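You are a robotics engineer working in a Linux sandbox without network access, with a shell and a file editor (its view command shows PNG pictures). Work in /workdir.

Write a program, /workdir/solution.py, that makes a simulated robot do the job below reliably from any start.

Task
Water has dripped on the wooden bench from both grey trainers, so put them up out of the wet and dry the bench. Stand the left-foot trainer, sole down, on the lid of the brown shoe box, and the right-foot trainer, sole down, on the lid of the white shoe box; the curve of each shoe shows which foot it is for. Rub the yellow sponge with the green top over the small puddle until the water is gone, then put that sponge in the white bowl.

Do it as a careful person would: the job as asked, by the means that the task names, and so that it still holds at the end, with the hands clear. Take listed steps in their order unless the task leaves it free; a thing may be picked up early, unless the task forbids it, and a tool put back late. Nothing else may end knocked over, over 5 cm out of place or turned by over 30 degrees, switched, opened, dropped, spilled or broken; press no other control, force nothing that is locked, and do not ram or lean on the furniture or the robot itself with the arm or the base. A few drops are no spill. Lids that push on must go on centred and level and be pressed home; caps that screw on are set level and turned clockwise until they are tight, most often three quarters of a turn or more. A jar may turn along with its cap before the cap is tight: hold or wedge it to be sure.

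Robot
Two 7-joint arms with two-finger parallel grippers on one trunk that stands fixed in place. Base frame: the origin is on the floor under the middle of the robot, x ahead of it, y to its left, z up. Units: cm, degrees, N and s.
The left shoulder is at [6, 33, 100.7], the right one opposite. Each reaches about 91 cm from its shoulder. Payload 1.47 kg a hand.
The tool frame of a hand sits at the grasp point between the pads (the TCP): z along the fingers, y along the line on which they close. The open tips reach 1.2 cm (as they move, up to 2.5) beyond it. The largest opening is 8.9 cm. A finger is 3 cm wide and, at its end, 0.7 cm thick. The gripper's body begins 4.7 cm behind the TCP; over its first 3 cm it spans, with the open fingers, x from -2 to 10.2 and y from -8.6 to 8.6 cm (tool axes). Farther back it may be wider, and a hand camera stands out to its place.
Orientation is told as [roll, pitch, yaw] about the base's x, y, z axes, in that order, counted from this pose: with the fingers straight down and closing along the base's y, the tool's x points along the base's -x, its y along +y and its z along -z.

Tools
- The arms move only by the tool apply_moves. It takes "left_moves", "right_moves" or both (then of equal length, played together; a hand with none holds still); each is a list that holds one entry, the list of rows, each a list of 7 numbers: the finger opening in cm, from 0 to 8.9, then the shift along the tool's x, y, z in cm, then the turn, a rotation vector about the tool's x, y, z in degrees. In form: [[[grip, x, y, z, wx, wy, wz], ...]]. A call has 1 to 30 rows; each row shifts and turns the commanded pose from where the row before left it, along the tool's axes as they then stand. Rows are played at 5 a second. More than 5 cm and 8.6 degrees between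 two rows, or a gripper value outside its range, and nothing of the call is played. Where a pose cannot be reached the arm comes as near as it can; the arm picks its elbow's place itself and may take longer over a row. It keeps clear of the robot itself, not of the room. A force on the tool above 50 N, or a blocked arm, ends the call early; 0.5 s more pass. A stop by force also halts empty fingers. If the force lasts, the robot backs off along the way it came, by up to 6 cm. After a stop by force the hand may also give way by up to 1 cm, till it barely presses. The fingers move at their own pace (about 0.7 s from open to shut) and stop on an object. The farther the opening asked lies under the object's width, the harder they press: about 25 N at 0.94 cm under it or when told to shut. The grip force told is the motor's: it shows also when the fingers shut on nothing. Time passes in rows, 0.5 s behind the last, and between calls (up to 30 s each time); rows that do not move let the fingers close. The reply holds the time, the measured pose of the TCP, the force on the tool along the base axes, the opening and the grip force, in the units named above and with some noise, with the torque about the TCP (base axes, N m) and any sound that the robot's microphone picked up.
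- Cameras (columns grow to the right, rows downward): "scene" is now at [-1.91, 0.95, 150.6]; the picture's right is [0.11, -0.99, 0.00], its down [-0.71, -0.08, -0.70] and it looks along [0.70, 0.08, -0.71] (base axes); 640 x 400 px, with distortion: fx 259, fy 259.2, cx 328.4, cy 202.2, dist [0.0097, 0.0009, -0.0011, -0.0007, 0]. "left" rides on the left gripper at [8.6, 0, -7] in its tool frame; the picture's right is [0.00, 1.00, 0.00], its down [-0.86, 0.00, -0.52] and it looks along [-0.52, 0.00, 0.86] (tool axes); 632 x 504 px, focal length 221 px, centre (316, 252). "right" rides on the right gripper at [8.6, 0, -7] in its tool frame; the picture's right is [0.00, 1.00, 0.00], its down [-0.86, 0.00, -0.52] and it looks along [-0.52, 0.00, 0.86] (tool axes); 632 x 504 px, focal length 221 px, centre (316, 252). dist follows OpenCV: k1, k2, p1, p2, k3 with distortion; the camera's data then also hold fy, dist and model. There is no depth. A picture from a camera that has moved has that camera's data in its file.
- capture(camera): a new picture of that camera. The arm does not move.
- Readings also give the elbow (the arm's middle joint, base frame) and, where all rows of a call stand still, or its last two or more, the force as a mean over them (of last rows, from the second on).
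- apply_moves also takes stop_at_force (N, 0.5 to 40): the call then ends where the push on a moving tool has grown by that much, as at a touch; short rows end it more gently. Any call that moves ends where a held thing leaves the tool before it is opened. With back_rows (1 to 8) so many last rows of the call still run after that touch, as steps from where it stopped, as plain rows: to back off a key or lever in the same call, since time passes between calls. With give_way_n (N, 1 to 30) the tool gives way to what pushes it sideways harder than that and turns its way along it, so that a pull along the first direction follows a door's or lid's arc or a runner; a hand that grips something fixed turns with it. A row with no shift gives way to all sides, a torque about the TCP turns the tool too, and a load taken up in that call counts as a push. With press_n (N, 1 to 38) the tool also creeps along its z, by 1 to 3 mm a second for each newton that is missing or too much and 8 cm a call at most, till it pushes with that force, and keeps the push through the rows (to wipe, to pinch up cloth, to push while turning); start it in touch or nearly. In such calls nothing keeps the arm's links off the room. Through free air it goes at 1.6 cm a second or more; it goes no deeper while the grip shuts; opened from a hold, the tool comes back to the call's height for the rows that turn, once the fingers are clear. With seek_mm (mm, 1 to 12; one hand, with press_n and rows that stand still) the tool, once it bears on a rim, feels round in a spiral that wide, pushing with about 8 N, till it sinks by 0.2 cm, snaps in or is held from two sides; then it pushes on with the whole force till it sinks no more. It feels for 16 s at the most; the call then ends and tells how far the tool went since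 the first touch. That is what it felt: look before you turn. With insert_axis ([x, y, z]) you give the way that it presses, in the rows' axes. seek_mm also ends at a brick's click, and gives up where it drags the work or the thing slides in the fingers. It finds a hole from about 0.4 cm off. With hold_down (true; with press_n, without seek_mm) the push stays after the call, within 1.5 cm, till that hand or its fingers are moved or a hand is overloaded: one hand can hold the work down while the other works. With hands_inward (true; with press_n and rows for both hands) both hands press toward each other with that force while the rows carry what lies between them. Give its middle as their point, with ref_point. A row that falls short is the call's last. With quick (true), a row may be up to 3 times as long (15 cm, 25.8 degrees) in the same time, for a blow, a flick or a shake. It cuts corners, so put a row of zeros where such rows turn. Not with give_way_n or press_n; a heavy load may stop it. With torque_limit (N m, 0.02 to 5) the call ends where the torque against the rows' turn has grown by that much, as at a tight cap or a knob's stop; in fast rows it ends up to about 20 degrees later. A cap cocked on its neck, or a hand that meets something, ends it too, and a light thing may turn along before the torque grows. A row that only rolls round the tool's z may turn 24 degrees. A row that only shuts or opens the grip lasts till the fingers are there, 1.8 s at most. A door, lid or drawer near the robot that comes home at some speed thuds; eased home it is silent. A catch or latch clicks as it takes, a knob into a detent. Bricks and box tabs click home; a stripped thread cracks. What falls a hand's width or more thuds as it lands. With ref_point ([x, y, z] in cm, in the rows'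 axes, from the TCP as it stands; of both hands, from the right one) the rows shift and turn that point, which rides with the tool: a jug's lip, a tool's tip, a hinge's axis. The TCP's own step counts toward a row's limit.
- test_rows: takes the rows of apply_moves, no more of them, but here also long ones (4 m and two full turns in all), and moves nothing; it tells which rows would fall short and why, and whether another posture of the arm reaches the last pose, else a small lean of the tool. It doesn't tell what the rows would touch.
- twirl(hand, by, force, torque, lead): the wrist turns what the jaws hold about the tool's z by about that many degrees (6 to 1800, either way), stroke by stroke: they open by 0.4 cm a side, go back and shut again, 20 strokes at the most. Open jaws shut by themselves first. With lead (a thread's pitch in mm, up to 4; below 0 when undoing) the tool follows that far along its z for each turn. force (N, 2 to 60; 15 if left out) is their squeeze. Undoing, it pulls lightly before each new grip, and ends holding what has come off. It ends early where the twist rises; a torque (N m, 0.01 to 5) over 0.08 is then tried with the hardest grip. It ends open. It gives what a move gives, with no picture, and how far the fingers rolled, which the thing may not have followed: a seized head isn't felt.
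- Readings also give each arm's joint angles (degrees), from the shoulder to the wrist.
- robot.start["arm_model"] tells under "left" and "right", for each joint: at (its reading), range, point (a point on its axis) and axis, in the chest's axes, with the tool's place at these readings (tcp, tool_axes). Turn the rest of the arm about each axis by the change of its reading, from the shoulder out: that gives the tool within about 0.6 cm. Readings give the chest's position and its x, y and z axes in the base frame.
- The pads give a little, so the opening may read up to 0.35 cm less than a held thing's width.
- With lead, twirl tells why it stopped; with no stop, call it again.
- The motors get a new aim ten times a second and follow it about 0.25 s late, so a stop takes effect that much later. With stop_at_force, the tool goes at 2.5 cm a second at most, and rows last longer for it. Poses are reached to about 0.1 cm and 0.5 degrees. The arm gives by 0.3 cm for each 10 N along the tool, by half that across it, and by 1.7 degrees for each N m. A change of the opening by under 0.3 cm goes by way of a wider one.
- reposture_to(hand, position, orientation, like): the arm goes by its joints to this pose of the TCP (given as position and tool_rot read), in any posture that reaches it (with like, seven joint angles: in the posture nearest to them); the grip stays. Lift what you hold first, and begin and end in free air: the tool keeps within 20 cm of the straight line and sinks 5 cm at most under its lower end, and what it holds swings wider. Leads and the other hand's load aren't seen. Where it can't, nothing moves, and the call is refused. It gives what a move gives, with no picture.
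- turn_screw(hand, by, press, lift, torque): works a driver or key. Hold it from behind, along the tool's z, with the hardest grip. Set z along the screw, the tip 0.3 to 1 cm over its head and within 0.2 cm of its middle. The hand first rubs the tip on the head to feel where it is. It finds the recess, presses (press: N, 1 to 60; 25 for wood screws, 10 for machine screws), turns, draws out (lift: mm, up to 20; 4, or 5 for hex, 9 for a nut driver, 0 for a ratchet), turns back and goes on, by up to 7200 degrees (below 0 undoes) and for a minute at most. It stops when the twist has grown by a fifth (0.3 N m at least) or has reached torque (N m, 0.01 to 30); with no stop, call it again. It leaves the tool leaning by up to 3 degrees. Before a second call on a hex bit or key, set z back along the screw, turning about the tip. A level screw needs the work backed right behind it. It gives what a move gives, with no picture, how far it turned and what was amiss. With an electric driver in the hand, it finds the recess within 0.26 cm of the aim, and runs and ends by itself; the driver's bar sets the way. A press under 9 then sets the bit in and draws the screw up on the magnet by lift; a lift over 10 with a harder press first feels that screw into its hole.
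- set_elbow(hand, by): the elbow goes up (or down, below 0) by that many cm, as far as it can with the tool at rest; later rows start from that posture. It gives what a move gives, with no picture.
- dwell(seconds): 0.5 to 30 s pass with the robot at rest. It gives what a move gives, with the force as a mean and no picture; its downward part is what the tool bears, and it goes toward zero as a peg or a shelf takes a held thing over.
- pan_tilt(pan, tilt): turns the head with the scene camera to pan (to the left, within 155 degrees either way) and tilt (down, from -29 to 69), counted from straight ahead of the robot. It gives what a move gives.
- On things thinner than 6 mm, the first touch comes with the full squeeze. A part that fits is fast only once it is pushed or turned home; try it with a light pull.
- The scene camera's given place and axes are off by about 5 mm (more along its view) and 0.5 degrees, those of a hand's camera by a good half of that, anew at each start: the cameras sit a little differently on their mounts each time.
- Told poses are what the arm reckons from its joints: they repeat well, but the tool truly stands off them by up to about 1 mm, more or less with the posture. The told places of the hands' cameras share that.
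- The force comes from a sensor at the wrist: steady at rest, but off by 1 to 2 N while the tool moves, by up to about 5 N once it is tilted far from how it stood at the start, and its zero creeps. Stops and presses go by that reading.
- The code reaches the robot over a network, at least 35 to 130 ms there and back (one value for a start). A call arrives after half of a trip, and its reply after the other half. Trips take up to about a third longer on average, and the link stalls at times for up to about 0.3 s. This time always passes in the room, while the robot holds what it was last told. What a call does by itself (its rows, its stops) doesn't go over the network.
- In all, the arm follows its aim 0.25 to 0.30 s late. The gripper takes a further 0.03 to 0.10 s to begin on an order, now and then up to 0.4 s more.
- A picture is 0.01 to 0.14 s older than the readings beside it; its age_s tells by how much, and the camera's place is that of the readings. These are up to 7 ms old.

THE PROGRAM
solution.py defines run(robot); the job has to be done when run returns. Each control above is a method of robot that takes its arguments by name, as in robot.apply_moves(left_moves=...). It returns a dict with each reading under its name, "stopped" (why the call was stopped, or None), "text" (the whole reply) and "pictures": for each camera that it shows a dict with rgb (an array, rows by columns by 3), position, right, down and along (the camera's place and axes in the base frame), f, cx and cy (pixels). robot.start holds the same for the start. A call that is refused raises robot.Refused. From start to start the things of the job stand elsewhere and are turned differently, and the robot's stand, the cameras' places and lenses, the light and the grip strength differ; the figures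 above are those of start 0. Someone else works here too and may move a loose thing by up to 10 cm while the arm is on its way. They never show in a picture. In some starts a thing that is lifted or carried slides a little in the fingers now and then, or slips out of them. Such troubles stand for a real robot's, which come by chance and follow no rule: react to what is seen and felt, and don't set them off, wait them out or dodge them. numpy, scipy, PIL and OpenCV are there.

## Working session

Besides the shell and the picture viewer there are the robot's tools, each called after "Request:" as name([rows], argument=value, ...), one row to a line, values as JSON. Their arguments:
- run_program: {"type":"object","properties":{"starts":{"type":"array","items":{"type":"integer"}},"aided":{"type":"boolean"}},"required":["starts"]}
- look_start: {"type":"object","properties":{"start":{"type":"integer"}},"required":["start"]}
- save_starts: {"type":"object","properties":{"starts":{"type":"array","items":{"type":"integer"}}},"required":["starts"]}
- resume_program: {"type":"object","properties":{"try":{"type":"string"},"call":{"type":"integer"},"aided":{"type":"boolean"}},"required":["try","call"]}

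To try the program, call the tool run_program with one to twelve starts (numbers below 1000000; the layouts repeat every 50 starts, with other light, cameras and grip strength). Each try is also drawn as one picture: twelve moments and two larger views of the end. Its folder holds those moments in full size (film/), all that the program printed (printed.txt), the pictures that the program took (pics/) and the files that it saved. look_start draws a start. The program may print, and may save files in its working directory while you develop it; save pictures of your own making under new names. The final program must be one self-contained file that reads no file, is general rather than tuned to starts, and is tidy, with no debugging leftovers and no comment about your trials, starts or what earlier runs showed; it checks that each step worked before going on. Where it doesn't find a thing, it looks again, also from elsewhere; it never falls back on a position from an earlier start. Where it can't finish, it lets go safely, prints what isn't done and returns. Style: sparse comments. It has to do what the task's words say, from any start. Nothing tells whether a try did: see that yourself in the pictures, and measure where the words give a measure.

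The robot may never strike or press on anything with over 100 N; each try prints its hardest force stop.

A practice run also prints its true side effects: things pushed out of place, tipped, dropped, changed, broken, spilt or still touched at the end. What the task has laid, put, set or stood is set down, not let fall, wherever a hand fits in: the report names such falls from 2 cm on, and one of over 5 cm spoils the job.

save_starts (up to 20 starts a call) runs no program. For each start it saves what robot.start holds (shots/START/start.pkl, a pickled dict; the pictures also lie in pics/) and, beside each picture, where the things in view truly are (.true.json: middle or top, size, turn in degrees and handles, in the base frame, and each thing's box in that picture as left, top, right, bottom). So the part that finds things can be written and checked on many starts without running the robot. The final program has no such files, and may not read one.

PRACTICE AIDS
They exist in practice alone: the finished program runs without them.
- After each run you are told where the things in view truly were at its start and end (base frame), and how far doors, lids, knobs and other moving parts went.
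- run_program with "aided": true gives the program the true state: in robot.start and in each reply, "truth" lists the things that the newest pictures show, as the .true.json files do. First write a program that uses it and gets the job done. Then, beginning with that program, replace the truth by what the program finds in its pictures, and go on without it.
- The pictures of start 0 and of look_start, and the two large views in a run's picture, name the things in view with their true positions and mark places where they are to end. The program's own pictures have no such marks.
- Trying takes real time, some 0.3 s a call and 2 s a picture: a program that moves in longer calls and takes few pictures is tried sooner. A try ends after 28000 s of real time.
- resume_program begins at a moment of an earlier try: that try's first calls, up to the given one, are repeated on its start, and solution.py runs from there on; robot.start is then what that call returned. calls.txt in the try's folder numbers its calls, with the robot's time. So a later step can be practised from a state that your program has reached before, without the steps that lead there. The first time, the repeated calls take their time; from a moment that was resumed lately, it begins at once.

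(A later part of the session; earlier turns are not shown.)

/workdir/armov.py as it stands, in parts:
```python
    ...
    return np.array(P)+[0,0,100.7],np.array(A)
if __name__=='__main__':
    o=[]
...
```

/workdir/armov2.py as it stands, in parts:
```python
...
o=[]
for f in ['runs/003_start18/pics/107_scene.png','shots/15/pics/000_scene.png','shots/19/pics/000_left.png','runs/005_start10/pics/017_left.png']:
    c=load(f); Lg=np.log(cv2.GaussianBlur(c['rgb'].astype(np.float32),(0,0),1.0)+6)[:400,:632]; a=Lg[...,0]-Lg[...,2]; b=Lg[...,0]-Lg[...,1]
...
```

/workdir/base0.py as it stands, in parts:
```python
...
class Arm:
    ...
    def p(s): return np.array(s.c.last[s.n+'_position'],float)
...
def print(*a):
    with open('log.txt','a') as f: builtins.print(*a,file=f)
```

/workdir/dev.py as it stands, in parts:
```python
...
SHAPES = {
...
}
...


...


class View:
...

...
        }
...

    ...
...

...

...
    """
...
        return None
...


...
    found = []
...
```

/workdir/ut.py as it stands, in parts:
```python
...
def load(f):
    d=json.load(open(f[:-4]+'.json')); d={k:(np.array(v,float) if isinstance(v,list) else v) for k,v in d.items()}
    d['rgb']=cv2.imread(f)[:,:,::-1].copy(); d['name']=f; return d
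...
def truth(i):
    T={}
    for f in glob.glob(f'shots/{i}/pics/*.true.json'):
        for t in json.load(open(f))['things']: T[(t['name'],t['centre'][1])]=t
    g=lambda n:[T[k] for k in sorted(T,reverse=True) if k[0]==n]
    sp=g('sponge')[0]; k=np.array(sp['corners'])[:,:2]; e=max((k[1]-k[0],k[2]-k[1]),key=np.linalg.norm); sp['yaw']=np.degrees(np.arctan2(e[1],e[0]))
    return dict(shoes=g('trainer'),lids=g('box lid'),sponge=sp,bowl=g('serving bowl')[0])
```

View /workdir/v/a.png

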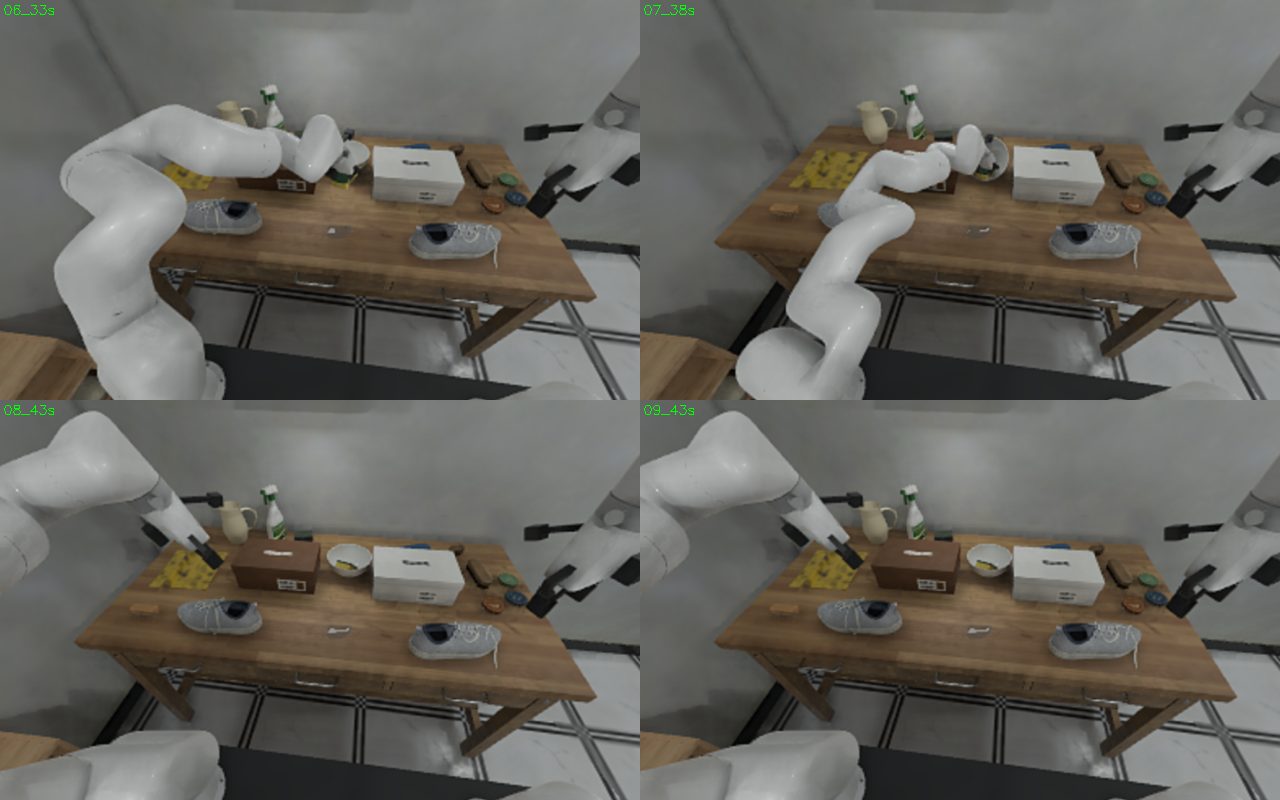

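```bash
cd /workdir; mkdir -p src; cat > src/a_geom.py <<'E'
"""Stand each trainer on its shoe box, wipe up the puddle and leave the sponge in the bowl.

Lengths are in cm, angles in degrees, poses in the base frame.
"""
from dataclasses import dataclass, replace
from functools import lru_cache
from itertools import product

import cv2
import numpy as np
from scipy import ndimage
from scipy.spatial import cKDTree
from scipy.spatial.transform import Rotation

X, Y, Z = np.eye(3)
BENCH = 78.0
BOX_SIZE = (31.9, 19.9, 12.0)
LID = BENCH + BOX_SIZE[2]
BOWL_RADIUS, BOWL_HEIGHT = 9.4, 8.0
SPONGE_SIZES = ((9.0, 6.0, 3.2), (9.0, 3.2, 6.2), (6.0, 3.2, 9.2))

# Cross-sections of a trainer from heel to toe:
# place, half width on the inner and on the outer side, sole, top, half width at the top.
TRAINER_SECTIONS = np.array([
    [-15.0, 0.8, 0.8, 0.5, 4.5, 0.4],
    [-14.0, 2.9, 2.9, 0.2, 7.2, 0.6],
    [-12.3, 4.2, 4.2, 0.0, 9.3, 1.4],
    [-10.0, 4.8, 4.8, 0.0, 8.3, 3.3],
    [-7.5, 5.0, 5.1, 0.0, 7.9, 3.6],
    [-5.0, 5.0, 5.3, 0.0, 8.7, 2.7],
    [-2.0, 5.1, 5.6, 0.0, 9.4, 1.5],
    [1.5, 5.6, 5.9, 0.0, 8.3, 1.5],
    [5.0, 6.0, 5.8, 0.0, 7.2, 1.5],
    [8.5, 5.8, 5.2, 0.2, 6.1, 1.5],
    [11.5, 4.7, 3.9, 0.7, 5.5, 1.2],
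    [13.8, 3.0, 2.2, 1.5, 5.0, 0.8],
    [15.3, 0.9, 0.3, 2.6, 4.2, 0.3],
])
# Edge of the dark collar from heel to tongue: place, half width, height.
TRAINER_COLLAR = np.array([
    [-12.7, 0.0, 9.2], [-12.4, 1.4, 9.1], [-11.5, 2.6, 8.7], [-10.0, 3.5, 8.1],
    [-8.3, 3.85, 7.6], [-6.5, 3.6, 7.9], [-5.0, 2.8, 8.5], [-3.9, 1.5, 9.1],
])


class Trouble(Exception):
    """A step did not work."""


# ---------------------------------------------------------------- geometry

def unit(v):
    return v / (np.linalg.norm(v, axis=-1, keepdims=True) + 1e-12)


def turn(axis, angle):
    return Rotation.from_rotvec(np.radians(angle) * np.asarray(axis, float)).as_matrix()


def turn_between(a, b):
    return Rotation.from_matrix(a.T @ b).as_rotvec(degrees=True)


def wrap(angle, period=360.0):
    return (angle + period / 2) % period - period / 2


def bearing(v):
    return np.degrees(np.arctan2(v[1], v[0]))


def ramp(value, zero, one):
    return np.clip((value - zero) / (one - zero), 0, 1)


@dataclass(frozen=True, eq=False)
class Pose:
    p: np.ndarray
    R: np.ndarray

    def __matmul__(self, other):
        return Pose(self.p + self.R @ other.p, self.R @ other.R)

    def __add__(self, shift):
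        return Pose(self.p + shift, self.R)

    def inverse(self):
        return Pose(-self.p @ self.R, self.R.T)

    def world(self, points):
        return np.asarray(points) @ self.R.T + self.p

    def local(self, points):
        return (np.asarray(points) - self.p) @ self.R

    def near(self, other, distance, angle):
        return (np.linalg.norm(self.p - other.p) < distance
                and np.linalg.norm(turn_between(self.R, other.R)) < angle)

    @property
    def heading(self):
        return bearing(self.R[:, 0])

    @property
    def tilt(self):
        return np.degrees(np.arccos(np.clip(self.R[2, 2], -1, 1)))


def standing(x, y, z, heading=0.0):
    return Pose(np.array([x, y, z], float), turn(Z, heading))


FINGERS_DOWN = np.diag([1.0, -1.0, -1.0])


def hand_pose(p, heading=0.0, pitch=0.0, roll=0.0):
    """The hand's camera is on the side of heading, and pitch lifts the fingers that way."""
    R = turn(Z, heading) @ turn(X, roll) @ turn(Y, -pitch) @ FINGERS_DOWN
    return Pose(np.array(p, float), R)


# ---------------------------------------------------------------- shapes

def frustum(first, second, spacing=1.5):
    """Points on the solid between two rectangles, each (x0, x1, y0, y1, z)."""
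    first, second = np.array(first, float), np.array(second, float)
    spans = first[1] - first[0], first[3] - first[2], second[4] - first[4]
    steps = [np.linspace(0, 1, int(abs(span) / spacing) + 2) for span in spans]
    u, v, w = np.array([s for s in product(*steps) if 0 in s or 1 in s]).T
    x0, x1, y0, y1, z = (first + np.outer(w, second - first)).T
    return np.column_stack([x0 + u * (x1 - x0), y0 + v * (y1 - y0), z])


def slab(length, width, bottom, top, spacing=1.5):
    outline = (-length / 2, length / 2, -width / 2, width / 2)
    return frustum((*outline, bottom), (*outline, top), spacing)


def outside(*excess):
    """Signed distance from a block, given the excess over each of its bounds."""
    excess = np.stack(excess)
    return np.linalg.norm(np.maximum(excess, 0), axis=0) + np.minimum(excess.max(axis=0), 0)


class Block:
    """Like all shapes, it has its origin under its middle and x along its length.

    outlines lists (convex pieces, the colours that fill their outline in a picture).
    """

    def __init__(self, size, colours, pieces=None):
        self.size = size
        self.pieces = pieces or [slab(size[0], size[1], 0, size[2])]
        self.outlines = [(self.pieces, colours)]
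        self.levels = (0.1 * size[2], 0.9 * size[2])

    def gap(self, points):
        x, y, z = points.T
        return outside(abs(x) - self.size[0] / 2, abs(y) - self.size[1] / 2, z - self.size[2])


class Bowl:
    size = (2 * BOWL_RADIUS, 2 * BOWL_RADIUS, BOWL_HEIGHT)
    levels = (BOWL_HEIGHT,)

    def __init__(self):
        rim = [turn(Z, angle) @ [BOWL_RADIUS, 0, BOWL_HEIGHT] for angle in range(0, 360, 6)]
        self.pieces = [np.array(rim)]
        self.outlines = [(self.pieces, ("pale", "white"))]

    @staticmethod
    def gap(points):
        r, z = np.hypot(points[:, 0], points[:, 1]), points[:, 2]
        hollow = 7.6 - np.hypot(np.maximum(r - 1.6, 0), z - 8.6)
        below_rim = np.maximum(hollow, r - BOWL_RADIUS)
        return np.where(z < BOWL_HEIGHT, below_rim, np.hypot(r - BOWL_RADIUS, z - BOWL_HEIGHT))


class Trainer:
    size = (30.4, 11.9, 11.6)
    levels = (0.5, 5.0)

    def __init__(self, foot):
        self.foot = foot
        outer = 1 if foot == "left" else -1
        rise = np.array([0, 0.1, 0.3, 0.5, 0.7, 0.87, 1])
        bulge = np.array([0.9, 1, 0.96, 0.85, 0.66, 0.38, 0])
        rings = []
        for x, inner_half, outer_half, sole, top, top_half in TRAINER_SECTIONS:
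            y = np.r_[top_half + (outer_half - top_half) * bulge,
                      -top_half - (inner_half - top_half) * bulge]
            z = np.tile(sole + (top - sole) * rise, 2)
            rings.append(np.column_stack([np.full(len(y), x), outer * y, z]))
        self.pieces = [np.vstack([a, (a + b) / 2, b]) for a, b in zip(rings, rings[1:])]
        self.pieces.append(frustum((-14.2, -13, -0.7, 0.7, 7.5), (-15.2, -13.6, -0.7, 0.7, 11.5)))
        collar = np.vstack([TRAINER_COLLAR, TRAINER_COLLAR * [1, -1, 1]])
        self.outlines = [(self.pieces, ("neutral", "grey")), ([collar], ("dark",))]
        points = np.vstack(rings)
        self.sole = points[points[:, 2] < 0.25]

    @staticmethod
    def gap(points):
        x, y, z = points.T
        half = np.interp(x, TRAINER_SECTIONS[:, 0], TRAINER_SECTIONS[:, 1:3].max(axis=1))
        top = np.interp(x, [-13, -11, -1, 8, 15], [11.6, 9.4, 9.8, 6.8, 4.8])
        return outside(abs(x) - 15.4, abs(y) - half, z - top)


def shoe_box(*colours):
    length, width, height = BOX_SIZE
    body = slab(length - 0.8, width - 0.8, 0, height - 3.6, 3.0)
    return Block(BOX_SIZE, colours, [body, slab(length, width, height - 3.6, height, 3.0)])


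TRAINERS = {foot: Trainer(foot) for foot in ("left", "right")}
SHAPES = {
    "brown box": [shoe_box("brown")],
    "white box": [shoe_box("pale", "white", "neutral")],
    "bowl": [Bowl()],
    "sponge": [Block(size, ("sponge",)) for size in SPONGE_SIZES],
    "left trainer": [TRAINERS["left"]],
    "right trainer": [TRAINERS["right"]],
}


@dataclass(frozen=True, eq=False)
class Thing:
    shape: object
    pose: Pose
    score: float = 0.0
    seen: float = 0.0

    @property
    def middle(self):
        return self.pose.world([0, 0, self.shape.size[2] / 2])

    def pieces(self):
        return [self.pose.world(piece) for piece in self.shape.pieces]

    def points(self):
        return np.vstack(self.pieces())

    def gap(self, points):
        return self.shape.gap(self.pose.local(points))


def clearance(points, things, radius=0.0):
    return min((np.min(thing.gap(points) - radius) for thing in things), default=np.inf)


@lru_cache(maxsize=None)
def gripper_pieces(opening):
    """Convex parts of the gripper in the tool frame."""
    tip, knuckle_y, knuckle_z = (np.interp(opening, [0, 5.5, 8.9], values) for values in
                                 ([2.5, 2.2, 1.2], [5.1, 7.5, 8.7], [-4.3, -5.5, -7.0]))
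    pad = opening / 2
    finger = [
        frustum((-1.5, 1.5, pad, pad + 0.7, tip), (-1.5, 1.5, pad, pad + 0.7, tip - 1)),
        frustum((-1.5, 1.5, pad, pad + 1.4, tip - 1), (-1.5, 1.5, pad, pad + 1.4, tip - 4.3)),
        frustum((-1.3, 1.3, pad, pad + 1.8, tip - 4.3), (-1.3, 1.3, 0, knuckle_y, knuckle_z), 0.9),
        frustum((-0.7, 0.7, 4, knuckle_y, knuckle_z), (-0.7, 0.7, 4, 5.2, knuckle_z - 2.5)),
    ]
    body = [
        frustum((-2.3, 3.0, -5.2, 5.2, -4.7), (-3.8, 3.8, -4.7, 4.7, -15.5)),
        frustum((-5.6, -3.0, -2.5, 2.5, -8.6), (-5.6, -3.0, -2.5, 2.5, -12.2)),
    ]
    return finger + [piece * [1, -1, 1] for piece in finger] + body


HAND_CAMERA = frustum((8.0, 11.2, -1.4, 1.4, -6.7), (3.8, 8.0, -1.0, 1.0, -13.0))
BALL = unit(np.array([s for s in product((-1.0, 0.0, 1.0), repeat=3) if any(s)]))


def hand_points(pose, opening):
    return pose.world(np.vstack(gripper_pieces(opening) + [HAND_CAMERA]))


E
cat > src/b_see.py <<'E'
# ---------------------------------------------------------------- seeing

def colour_channels(rgb):
    """Log ratios: warmth (wood against grey), redness beyond that of wood, and lightness."""
    r, g, b = np.log(cv2.GaussianBlur(rgb.astype(np.float32), (0, 0), 0.8) + 6).transpose(2, 0, 1)
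    return np.dstack([r - b, r - g - 0.43 * (r - b), (r + g + b) / 3])


def colour_balance(rgb):
    """A camera's own tint, from what is grey in its picture, and its lightness of wood."""
    pixels = colour_channels(rgb).reshape(-1, 3)
    warmth = np.clip(100 * pixels[:, :1] + 100, 0, 255).astype(np.uint8)
    wood = cv2.threshold(warmth, 0, 1, cv2.THRESH_OTSU)[1].ravel() > 0
    return np.r_[np.median(pixels[~wood, :2], axis=0), np.median(pixels[wood, 2])]


class View:
    """One picture: its geometry, its colour maps, and what the robot hides in it."""

    def __init__(self, picture, balance, blockers):
        self.eye = np.array(picture["position"], float)
        self.axes = np.array([picture[key] for key in ("right", "down", "along")], float)
        self.lens = np.array([[picture["f"], 0, picture["cx"] - 0.5],
                              [0, picture.get("fy", picture["f"]), picture["cy"] - 0.5],
                              [0, 0, 1]], float)
        self.dist = np.array(picture.get("dist", np.zeros(5)), float)
        warm, red, light = (colour_channels(picture["rgb"]) - balance).transpose(2, 0, 1)
        self.size = warm.shape
        sponge = ramp(red, -0.06, -0.16)
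        neutral = ramp(warm, 0.32, 0.12) * ramp(red, -0.2, -0.1)
        self.maps = {
            "warmth": warm,
            "wood": ramp(warm, 0.3, 0.4) * (1 - sponge),
            "brown": ramp(cv2.GaussianBlur(red, (0, 0), 0.8), 0.025, 0.055) * ramp(warm, 0.1, 0.2),
            "neutral": neutral,
            "grey": neutral * ramp(light, 0.7, 0.3),
            "pale": neutral * ramp(light, 0.0, 0.35),
            "white": neutral * ramp(light, 0.3, 0.7),
            "dark": ramp(light, 0.2, -0.4),
            "sponge": sponge * ramp(light, -1.3, -1.0),
            "green": ramp(red, -0.15, -0.3) * ramp(warm, 0.35, 0.15),
            "yellow": sponge * ramp(warm, 0.3, 0.5),
        }
        self.hidden = cv2.dilate(self.mask(blockers), np.ones((9, 9), np.uint8))

    def project(self, points):
        q = (points - self.eye) @ self.axes.T
        x, y = (q[..., i] / np.maximum(q[..., 2], 0.1) for i in (0, 1))
        k1, k2, p1, p2, k3 = self.dist
        r2 = np.minimum(x * x + y * y, 4.0)
        gain = 1 + r2 * (k1 + r2 * (k2 + r2 * k3)) + 2 * np.clip(p1 * y + p2 * x, -0.1, 0.1)
        bent = np.stack([x * gain + p2 * r2, y * gain + p1 * r2], axis=-1)
        return np.clip(bent * self.lens.diagonal()[:2] + self.lens[:2, 2], -8000, 8000)

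    def rays(self, pixels):
        flat = cv2.undistortPoints(np.ascontiguousarray(pixels)[:, None], self.lens, self.dist)
        return unit(np.column_stack([flat[:, 0], np.ones(len(flat))]) @ self.axes)

    def mask(self, pieces):
        mask = np.zeros(self.size, np.uint8)
        for piece in pieces:
            ahead = piece[(piece - self.eye) @ self.axes[2] > 0.5]
            if len(ahead) > 2:
                hull = cv2.convexHull(np.round(16 * self.project(ahead)).astype(np.int32))
                cv2.fillConvexPoly(mask, hull, 1, shift=4)
        return mask

    def read(self, image, grid, beyond=0.0):
        """The values of an image at a 2-D array of points in the room."""
        return cv2.remap(image.astype(np.float32, copy=False),
                         self.project(grid).astype(np.float32), None, cv2.INTER_LINEAR,
                         borderValue=beyond)

    def hidden_from(self, thing, others):
        def distance(other):
            return np.linalg.norm(other.middle - self.eye)

        def in_front(other):
            rise = other.pose.p[2] - thing.pose.p[2]
            return rise > 0 if abs(rise) > 8 else distance(other) < distance(thing)

        return self.hidden | self.mask([p for o in others if in_front(o) for p in o.pieces()])


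def match_outline(view, pieces, colours, hidden, reach):
    """Compare the expected outline with the picture's edges within reach of it.

    Gives the visible outline points, their outward normals, the offsets of the edges
    (nan where there is none), the share of the outline in sight and how well it is filled.
    """
    mask = view.mask(pieces)
    contours = cv2.findContours(mask, cv2.RETR_EXTERNAL, cv2.CHAIN_APPROX_NONE)[0]
    inside = mask > hidden
    if inside.sum() < 20:
        return None
    contour = max(contours, key=len)[:, 0].astype(float)
    pixels, tangents = (ndimage.gaussian_filter1d(contour, sigma, 0, order, mode="wrap")
                        [::1 + len(contour) // 160] for sigma, order in ((1, 0), (3, 1)))
    cloud = np.vstack(pieces)
    nearest = cKDTree(view.project(cloud)).query(pixels)[1]
    depth = np.linalg.norm(cloud[nearest] - view.eye, axis=1)
    rays = view.rays(pixels)
    points = view.eye + rays * depth[:, None]
    normals = unit(np.cross(rays, view.rays(pixels + tangents)))

    step = max(0.08, 0.6 * np.median(depth) / view.lens[0, 0])
    span, window = int(reach / step) + 1, max(4, int(0.4 * reach / step))
    offsets = (np.arange(-span - window, span + window) + 0.5) * step
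    lines = points[:, None] + normals[:, None] * offsets[:, None]
    covered = view.read(hidden, lines, 1.0) > 0
    visible = ~covered[:, span:span + 2 * window].any(axis=1)
    if visible.sum() < 8:
        return None
    kernel = np.r_[np.linspace(0.5, 1.5, window), -np.linspace(1.5, 0.5, window)] / window
    profiles = np.where(covered, np.nan, [view.read(view.maps[c], lines) for c in colours])
    windows = np.lib.stride_tricks.sliding_window_view(profiles, 2 * window, axis=2)
    strength = np.nan_to_num(windows @ kernel).max(axis=0)
    places = np.arange(-span, span + 1) * step
    best = np.argmax(strength - 0.2 * (places / reach) ** 2, axis=1)
    found = np.where(strength[np.arange(len(best)), best] > 0.3, places[best], np.nan)
    fill = view.maps[colours[0]][inside].mean()
    return points[visible], normals[visible], found[visible], visible.mean(), fill


FLAT, FREE = [0, 1, 5], [0, 1, 2, 3, 4, 5]


def fit(thing, views, others=(), reaches=(3.0, 2.0, 1.3, 0.9, 0.9), freedom=FLAT):
    """Move the thing until its outlines lie on those in the views, and score the result."""
    hidden = [view.hidden_from(thing, others) for view in views]
    for reach in reaches:
        slopes, offsets, scores, seen = [], [], [], []
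        for view, cover in zip(views, hidden):
            grain = 0.25 + np.linalg.norm(thing.middle - view.eye) / 150
            for index, (pieces, colours) in enumerate(thing.shape.outlines):
                match = match_outline(view, [thing.pose.world(p) for p in pieces], colours,
                                      cover, max(reach, 2 * grain))
                if match:
                    points, normals, found, share, fill = match
                    good = np.isfinite(found)
                    lever = np.cross(points - thing.middle, normals) / 10
                    slopes.append(np.hstack([normals, lever])[good] / grain)
                    offsets.append(found[good] / grain)
                    agreement = np.sum(1 / (1 + offsets[-1] ** 2)) / len(found)
                    scores.append(agreement * ramp(fill, 0.3, 0.75))
                    seen.append(share * (index == 0))
        if sum(map(len, offsets)) < 10:
            return replace(thing, score=0.0, seen=max(seen, default=0.0))
        slope, offset = np.vstack(slopes)[:, freedom], np.concatenate(offsets)
        step = np.zeros(6)
        for scale in (2 * reach, reach, 0.7 * reach):
            weighted = slope.T / (1 + ((offset - slope @ step[freedom]) / scale) ** 2)
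            step[freedom] = np.linalg.solve(weighted @ slope + 2 * np.eye(len(freedom)),
                                            weighted @ offset)
        spin = Rotation.from_rotvec(step[3:] / 10).as_matrix()
        pose = Pose(thing.middle + step[:3] - spin @ thing.middle, spin) @ thing.pose
        thing = Thing(thing.shape, pose, np.prod(scores) ** (1 / len(scores)), max(seen))
    return thing


def plane(xs, ys, z):
    return np.stack(np.broadcast_arrays(xs[:, None], ys[None, :], z), axis=-1)


def guesses(shape, view, level, count):
    """Poses where the shape's footprint best matches its colour, projected onto a level."""
    cell = 0.5 if shape.size[0] < 12 else 1.0
    xs, ys = np.arange(0, 125, cell), np.arange(-100, 100, cell)
    colour = view.maps[shape.outlines[0][1][0]] * (1 - view.hidden)
    filled = np.min([view.read(colour, plane(xs, ys, level + h)) for h in shape.levels], axis=0)
    half = int((np.hypot(*shape.size[:2]) / 2) / cell) + 4
    headings = np.arange(0, 180, 15)
    answers = []
    for heading in headings:
        corners = standing(0, 0, 0, heading).world(np.vstack(shape.pieces))[:, 1::-1]
        inner = np.zeros((2 * half + 1,) * 2, np.float32)
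        hull = cv2.convexHull(np.round(corners / cell + half).astype(np.int32))
        cv2.fillConvexPoly(inner, hull, 1)
        ring = cv2.dilate(inner, np.ones((7, 7))) - inner
        answers.append(cv2.filter2D(filled, -1, inner / inner.sum() - ring / ring.sum()))
    best, which = np.max(answers, axis=0), np.argmax(answers, axis=0)
    peaks = np.argwhere((best == ndimage.maximum_filter(best, half)) & (best > 0.2))
    peaks = sorted(map(tuple, peaks), key=lambda peak: -best[peak])[:count]
    return [standing(xs[i], ys[j], level, headings[which[i, j]]) for i, j in peaks]


def green_and_yellow(thing, view):
    inside = view.mask(thing.pieces()) > view.hidden
    return inside.any() and min(view.maps[c][inside].mean() for c in ("green", "yellow")) > 0.04


def search(name, view, others=(), level=BENCH):
    """All that looks like the named thing standing on a level, best first."""
    found = []
    for shape in SHAPES[name]:
        trainer = isinstance(shape, Trainer)
        for pose in guesses(shape, view, level, 6 if trainer else 3):
            for flip in (0, 180) if trainer else (0,):
                thing = Thing(shape, pose @ standing(0, 0, 0, flip))
                thing = fit(thing, [view], others, (3.5, 2.5))
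                if thing.score > 0.15:
                    found.append(fit(thing, [view], others, (2.0, 1.3, 0.9, 0.9)))
    if name == "sponge":
        found = [thing for thing in found if green_and_yellow(thing, view)]
    return sorted((t for t in found if t.seen > 0.5), key=lambda thing: -thing.score)


E
cat src/a_geom.py src/b_see.py > dev.py
cat > t_search.py <<'E'
import dev,ut,glob,time,sys,numpy as np
from dev import *
def tposes(i):
    T=ut.truth(i); f=lambda t,a:standing(*t['centre'][:2],78,t['yaw']+a)
    return {'left trainer':f(T['shoes'][0],90),'right trainer':f(T['shoes'][1],90),'brown box':f(T['lids'][0],0),'white box':f(T['lids'][1],0),'bowl':f(T['bowl'],0),'sponge':f(T['sponge'],0)}
def view(f,bl=()):
    c=ut.load(f); import re
    return View(c,colour_balance(ut.load(re.sub(r'/\d+_(\w+).png',r'/000_\1.png',f))['rgb']),list(bl))
if __name__=='__main__':
  for i,f in ((18,'runs/003_start18/pics/107_scene.png'),(13,'shots/13/pics/000_scene.png'),(12,'shots/12/pics/000_scene.png')):
    v=view(f); T=tposes(i)
    for n in SHAPES:
        t0=time.time(); r=search(n,v)
        print(i,n,'%.1fs'%(time.time()-t0),[(np.round(t.pose.p[:2]-T[n].p[:2],1).tolist(),round(wrap(t.pose.heading-T[n].heading)),round(float(t.score),2)) for t in r[:4]])
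E
python3 t_search.py
```

```text
18 brown box 0.0s [([-1.0, -0.4], -178, 0.61)]
18 white box 0.1s [([-1.4, 0.1], 179, 0.92), ([44.6, 29.8], -179, 0.3), ([44.7, 44.9], -180, 0.27)]
18 bowl 0.1s [([-1.9, -0.1], 105, 0.9), ([-20.5, -74.9], 105, 0.43), ([-38.4, -48.7], 105, 0.17)]
18 sponge 0.4s [([-1.0, 0.0], 179, 0.97), ([-2.5, 0.4], -178, 0.96), ([47.1, 48.0], 127, 0.72), ([44.7, 47.2], -71, 0.7)]
18 left trainer 0.3s [([-2.9, -82.1], -176, 0.89), ([-0.8, 0.0], 0, 0.74), ([-29.1, 27.2], -23, 0.35), ([32.9, -76.7], 78, 0.24)]
18 right trainer 0.3s [([-1.0, 0.1], -1, 0.9), ([1.4, 82.2], 174, 0.74), ([-27.0, 109.6], 151, 0.32), ([36.0, 5.2], -109, 0.28)]
13 brown box 0.0s [([-1.5, -0.9], 180, 0.56)]
13 white box 0.1s [([-1.0, -0.2], -180, 0.82), ([53.1, 63.2], 102, 0.47), ([50.5, 32.8], 93, 0.29)]
13 bowl 0.1s [([-1.7, -0.4], 105, 0.97), ([24.7, -43.8], 103, 0.55), ([30.6, 32.6], 91, 0.51)]
13 sponge 0.4s [([-0.7, -0.4], -2, 0.97), ([-2.2, 0.1], -8, 0.88), ([-3.7, 0.8], 5, 0.56), ([44.4, 51.1], -85, 0.54)]
13 left trainer 0.2s [([-0.8, -0.9], 0, 0.9), ([5.2, -73.0], 150, 0.88), ([36.7, -74.2], 65, 0.17)]
13 right trainer 0.2s [([-6.1, 71.8], -151, 0.89), ([-0.4, -0.4], 0, 0.88), ([31.8, -1.9], -87, 0.21)]
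12 brown box 0.0s [([0.9, -0.0], -180, 0.7)]
12 white box 0.1s [([55.5, 65.2], 100, 0.57), ([53.1, 34.0], 92, 0.3), ([53.2, 33.8], 92, 0.29)]
12 bowl 0.1s [([0.5, -0.2], 106, 0.91), ([32.8, 34.9], 90, 0.51), ([-16.6, -75.6], 104, 0.45)]
12 sponge 0.4s [([-0.9, 0.0], 178, 0.93), ([0.5, -0.2], -180, 0.91), ([-2.4, 0.0], -158, 0.48), ([43.9, 40.3], 111, 0.38)]
12 left trainer 0.2s [([0.6, 0.3], 0, 0.85), ([2.9, -78.5], -159, 0.83), ([-19.9, -32.8], -27, 0.15), ([-19.5, -13.0], -23, 0.1)]
12 right trainer 0.2s [([-1.9, 78.4], 158, 0.85), ([0.4, -0.4], 0, 0.84), ([-22.2, 64.6], -42, 0.18), ([-22.2, 46.0], -47, 0.12)]
```

```bash
cd /workdir && ls -la && cat src/a_geom.py
```

```text
total 30540
drwxr-xr-x  8 agent agent     4096 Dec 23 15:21 .
drwxr-xr-x 22 root  root      4096 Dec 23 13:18 ..
-rw-r--r--  1 agent agent   384776 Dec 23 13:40 H_left.npy
-rw-r--r--  1 agent agent   384776 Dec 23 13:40 H_right.npy
-rw-r--r--  1 agent agent   577100 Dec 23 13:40 T_left.npy
-rw-r--r--  1 agent agent   577100 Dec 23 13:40 T_right.npy
-rw-r--r--  1 agent agent     1104 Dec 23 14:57 armov.py
-rw-r--r--  1 agent agent     1960 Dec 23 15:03 armov2.py
-rw-r--r--  1 agent agent     1724 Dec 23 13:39 ba.py
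-rw-r--r--  1 agent agent     2809 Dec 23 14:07 base0.py
-rw-r--r--  1 agent agent 27723713 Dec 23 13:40 cams18.pkl
-rw-r--r--  1 agent agent     1350 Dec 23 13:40 carve.py
-rw-r--r--  1 agent agent     1426 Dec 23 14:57 col.py
-rw-r--r--  1 agent agent    20070 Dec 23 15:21 dev.py
-rw-r--r--  1 agent agent      762 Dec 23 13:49 gg.py
-rw-r--r--  1 agent agent      528 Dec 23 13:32 lst.py
-rw-r--r--  1 agent agent      566 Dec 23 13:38 mont.py
-rw-r--r--  1 agent agent   752870 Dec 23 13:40 occ_left.npy
-rw-r--r--  1 agent agent   752870 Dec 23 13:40 occ_right.npy
drwxr-xr-x  2 agent agent     4096 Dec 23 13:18 pics
drwxr-xr-x 16 agent agent     4096 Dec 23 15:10 runs
drwxr-xr-x 22 agent agent     4096 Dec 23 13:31 shots
-rw-r--r--  1 agent agent     4411 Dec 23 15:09 solution.py
drwxr-xr-x  2 agent agent     4096 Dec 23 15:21 src
drwxr-xr-x  3 agent agent     4096 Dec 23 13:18 start0
-rw-r--r--  1 agent agent     1495 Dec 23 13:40 sweep.py
-rw-r--r--  1 agent agent      901 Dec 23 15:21 t_search.py
-rw-r--r--  1 agent agent     1592 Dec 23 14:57 ut.py
drwxr-xr-x  2 agent agent     4096 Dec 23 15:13 v
-rw-r--r--  1 agent agent      541 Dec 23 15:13 w.py
"""Stand each trainer on its shoe box, wipe up the puddle and leave the sponge in the bowl.

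Lengths are in cm, angles in degrees, poses in the base frame.
"""
from dataclasses import dataclass, replace
from functools import lru_cache
from itertools import product

import cv2
import numpy as np
from scipy import ndimage
from scipy.spatial import cKDTree
from scipy.spatial.transform import Rotation

X, Y, Z = np.eye(3)
BENCH = 78.0
BOX_SIZE = (31.9, 19.9, 12.0)
LID = BENCH + BOX_SIZE[2]
BOWL_RADIUS, BOWL_HEIGHT = 9.4, 8.0
SPONGE_SIZES = ((9.0, 6.0, 3.2), (9.0, 3.2, 6.2), (6.0, 3.2, 9.2))

# Cross-sections of a trainer from heel to toe:
# place, half width on the inner and on the outer side, sole, top, half width at the top.
TRAINER_SECTIONS = np.array([
    [-15.0, 0.8, 0.8, 0.5, 4.5, 0.4],
    [-14.0, 2.9, 2.9, 0.2, 7.2, 0.6],
    [-12.3, 4.2, 4.2, 0.0, 9.3, 1.4],
    [-10.0, 4.8, 4.8, 0.0, 8.3, 3.3],
    [-7.5, 5.0, 5.1, 0.0, 7.9, 3.6],
    [-5.0, 5.0, 5.3, 0.0, 8.7, 2.7],
    [-2.0, 5.1, 5.6, 0.0, 9.4, 1.5],
    [1.5, 5.6, 5.9, 0.0, 8.3, 1.5],
    [5.0, 6.0, 5.8, 0.0, 7.2, 1.5],
    [8.5, 5.8, 5.2, 0.2, 6.1, 1.5],
    [11.5, 4.7, 3.9, 0.7, 5.5, 1.2],
    [13.8, 3.0, 2.2, 1.5, 5.0, 0.8],
    [15.3, 0.9, 0.3, 2.6, 4.2, 0.3],
])
# Edge of the dark collar from heel to tongue: place, half width, height.
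TRAINER_COLLAR = np.array([
    [-12.7, 0.0, 9.2], [-12.4, 1.4, 9.1], [-11.5, 2.6, 8.7], [-10.0, 3.5, 8.1],
    [-8.3, 3.85, 7.6], [-6.5, 3.6, 7.9], [-5.0, 2.8, 8.5], [-3.9, 1.5, 9.1],
])


class Trouble(Exception):
    """A step did not work."""


# ---------------------------------------------------------------- geometry

def unit(v):
    return v / (np.linalg.norm(v, axis=-1, keepdims=True) + 1e-12)


def turn(axis, angle):
    return Rotation.from_rotvec(np.radians(angle) * np.asarray(axis, float)).as_matrix()


def turn_between(a, b):
    return Rotation.from_matrix(a.T @ b).as_rotvec(degrees=True)


def wrap(angle, period=360.0):
    return (angle + period / 2) % period - period / 2


def bearing(v):
    return np.degrees(np.arctan2(v[1], v[0]))


def ramp(value, zero, one):
    return np.clip((value - zero) / (one - zero), 0, 1)


@dataclass(frozen=True, eq=False)
class Pose:
    p: np.ndarray
    R: np.ndarray

    def __matmul__(self, other):
        return Pose(self.p + self.R @ other.p, self.R @ other.R)

    def __add__(self, shift):
        return Pose(self.p + shift, self.R)

    def inverse(self):
        return Pose(-self.p @ self.R, self.R.T)

    def world(self, points):
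        return np.asarray(points) @ self.R.T + self.p

    def local(self, points):
        return (np.asarray(points) - self.p) @ self.R

    def near(self, other, distance, angle):
        return (np.linalg.norm(self.p - other.p) < distance
                and np.linalg.norm(turn_between(self.R, other.R)) < angle)

    @property
    def heading(self):
        return bearing(self.R[:, 0])

    @property
    def tilt(self):
        return np.degrees(np.arccos(np.clip(self.R[2, 2], -1, 1)))


def standing(x, y, z, heading=0.0):
    return Pose(np.array([x, y, z], float), turn(Z, heading))


FINGERS_DOWN = np.diag([1.0, -1.0, -1.0])


def hand_pose(p, heading=0.0, pitch=0.0, roll=0.0):
    """The hand's camera is on the side of heading, and pitch lifts the fingers that way."""
    R = turn(Z, heading) @ turn(X, roll) @ turn(Y, -pitch) @ FINGERS_DOWN
    return Pose(np.array(p, float), R)


# ---------------------------------------------------------------- shapes

def frustum(first, second, spacing=1.5):
    """Points on the solid between two rectangles, each (x0, x1, y0, y1, z)."""
    first, second = np.array(first, float), np.array(second, float)
    spans = first[1] - first[0], first[3] - first[2], second[4] - first[4]
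    steps = [np.linspace(0, 1, int(abs(span) / spacing) + 2) for span in spans]
    u, v, w = np.array([s for s in product(*steps) if 0 in s or 1 in s]).T
    x0, x1, y0, y1, z = (first + np.outer(w, second - first)).T
    return np.column_stack([x0 + u * (x1 - x0), y0 + v * (y1 - y0), z])


def slab(length, width, bottom, top, spacing=1.5):
    outline = (-length / 2, length / 2, -width / 2, width / 2)
    return frustum((*outline, bottom), (*outline, top), spacing)


def outside(*excess):
    """Signed distance from a block, given the excess over each of its bounds."""
    excess = np.stack(excess)
    return np.linalg.norm(np.maximum(excess, 0), axis=0) + np.minimum(excess.max(axis=0), 0)


class Block:
    """Like all shapes, it has its origin under its middle and x along its length.

    outlines lists (convex pieces, the colours that fill their outline in a picture).
    """

    def __init__(self, size, colours, pieces=None):
        self.size = size
        self.pieces = pieces or [slab(size[0], size[1], 0, size[2])]
        self.outlines = [(self.pieces, colours)]
        self.levels = (0.1 * size[2], 0.9 * size[2])

    def gap(self, points):
        x, y, z = points.T
        return outside(abs(x) - self.size[0] / 2, abs(y) - self.size[1] / 2, z - self.size[2])


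class Bowl:
    size = (2 * BOWL_RADIUS, 2 * BOWL_RADIUS, BOWL_HEIGHT)
    levels = (BOWL_HEIGHT,)

    def __init__(self):
        rim = [turn(Z, angle) @ [BOWL_RADIUS, 0, BOWL_HEIGHT] for angle in range(0, 360, 6)]
        self.pieces = [np.array(rim)]
        self.outlines = [(self.pieces, ("pale", "white"))]

    @staticmethod
    def gap(points):
        r, z = np.hypot(points[:, 0], points[:, 1]), points[:, 2]
        hollow = 7.6 - np.hypot(np.maximum(r - 1.6, 0), z - 8.6)
        below_rim = np.maximum(hollow, r - BOWL_RADIUS)
        return np.where(z < BOWL_HEIGHT, below_rim, np.hypot(r - BOWL_RADIUS, z - BOWL_HEIGHT))


class Trainer:
    size = (30.4, 11.9, 11.6)
    levels = (0.5, 5.0)

    def __init__(self, foot):
        self.foot = foot
        outer = 1 if foot == "left" else -1
        rise = np.array([0, 0.1, 0.3, 0.5, 0.7, 0.87, 1])
        bulge = np.array([0.9, 1, 0.96, 0.85, 0.66, 0.38, 0])
        rings = []
        for x, inner_half, outer_half, sole, top, top_half in TRAINER_SECTIONS:
            y = np.r_[top_half + (outer_half - top_half) * bulge,
                      -top_half - (inner_half - top_half) * bulge]
            z = np.tile(sole + (top - sole) * rise, 2)
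            rings.append(np.column_stack([np.full(len(y), x), outer * y, z]))
        self.pieces = [np.vstack([a, (a + b) / 2, b]) for a, b in zip(rings, rings[1:])]
        self.pieces.append(frustum((-14.2, -13, -0.7, 0.7, 7.5), (-15.2, -13.6, -0.7, 0.7, 11.5)))
        collar = np.vstack([TRAINER_COLLAR, TRAINER_COLLAR * [1, -1, 1]])
        self.outlines = [(self.pieces, ("neutral", "grey")), ([collar], ("dark",))]
        points = np.vstack(rings)
        self.sole = points[points[:, 2] < 0.25]

    @staticmethod
    def gap(points):
        x, y, z = points.T
        half = np.interp(x, TRAINER_SECTIONS[:, 0], TRAINER_SECTIONS[:, 1:3].max(axis=1))
        top = np.interp(x, [-13, -11, -1, 8, 15], [11.6, 9.4, 9.8, 6.8, 4.8])
        return outside(abs(x) - 15.4, abs(y) - half, z - top)


def shoe_box(*colours):
    length, width, height = BOX_SIZE
    body = slab(length - 0.8, width - 0.8, 0, height - 3.6, 3.0)
    return Block(BOX_SIZE, colours, [body, slab(length, width, height - 3.6, height, 3.0)])


TRAINERS = {foot: Trainer(foot) for foot in ("left", "right")}
SHAPES = {
    "brown box": [shoe_box("brown")],
    "white box": [shoe_box("pale", "white", "neutral")],
    "bowl": [Bowl()],
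    "sponge": [Block(size, ("sponge",)) for size in SPONGE_SIZES],
    "left trainer": [TRAINERS["left"]],
    "right trainer": [TRAINERS["right"]],
}


@dataclass(frozen=True, eq=False)
class Thing:
    shape: object
    pose: Pose
    score: float = 0.0
    seen: float = 0.0

    @property
    def middle(self):
        return self.pose.world([0, 0, self.shape.size[2] / 2])

    def pieces(self):
        return [self.pose.world(piece) for piece in self.shape.pieces]

    def points(self):
        return np.vstack(self.pieces())

    def gap(self, points):
        return self.shape.gap(self.pose.local(points))


def clearance(points, things, radius=0.0):
    return min((np.min(thing.gap(points) - radius) for thing in things), default=np.inf)


@lru_cache(maxsize=None)
def gripper_pieces(opening):
    """Convex parts of the gripper in the tool frame."""
    tip, knuckle_y, knuckle_z = (np.interp(opening, [0, 5.5, 8.9], values) for values in
                                 ([2.5, 2.2, 1.2], [5.1, 7.5, 8.7], [-4.3, -5.5, -7.0]))
    pad = opening / 2
    finger = [
        frustum((-1.5, 1.5, pad, pad + 0.7, tip), (-1.5, 1.5, pad, pad + 0.7, tip - 1)),
        frustum((-1.5, 1.5, pad, pad + 1.4, tip - 1), (-1.5, 1.5, pad, pad + 1.4, tip - 4.3)),
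        frustum((-1.3, 1.3, pad, pad + 1.8, tip - 4.3), (-1.3, 1.3, 0, knuckle_y, knuckle_z), 0.9),
        frustum((-0.7, 0.7, 4, knuckle_y, knuckle_z), (-0.7, 0.7, 4, 5.2, knuckle_z - 2.5)),
    ]
    body = [
        frustum((-2.3, 3.0, -5.2, 5.2, -4.7), (-3.8, 3.8, -4.7, 4.7, -15.5)),
        frustum((-5.6, -3.0, -2.5, 2.5, -8.6), (-5.6, -3.0, -2.5, 2.5, -12.2)),
    ]
    return finger + [piece * [1, -1, 1] for piece in finger] + body


HAND_CAMERA = frustum((8.0, 11.2, -1.4, 1.4, -6.7), (3.8, 8.0, -1.0, 1.0, -13.0))
BALL = unit(np.array([s for s in product((-1.0, 0.0, 1.0), repeat=3) if any(s)]))


def hand_points(pose, opening):
    return pose.world(np.vstack(gripper_pieces(opening) + [HAND_CAMERA]))
```

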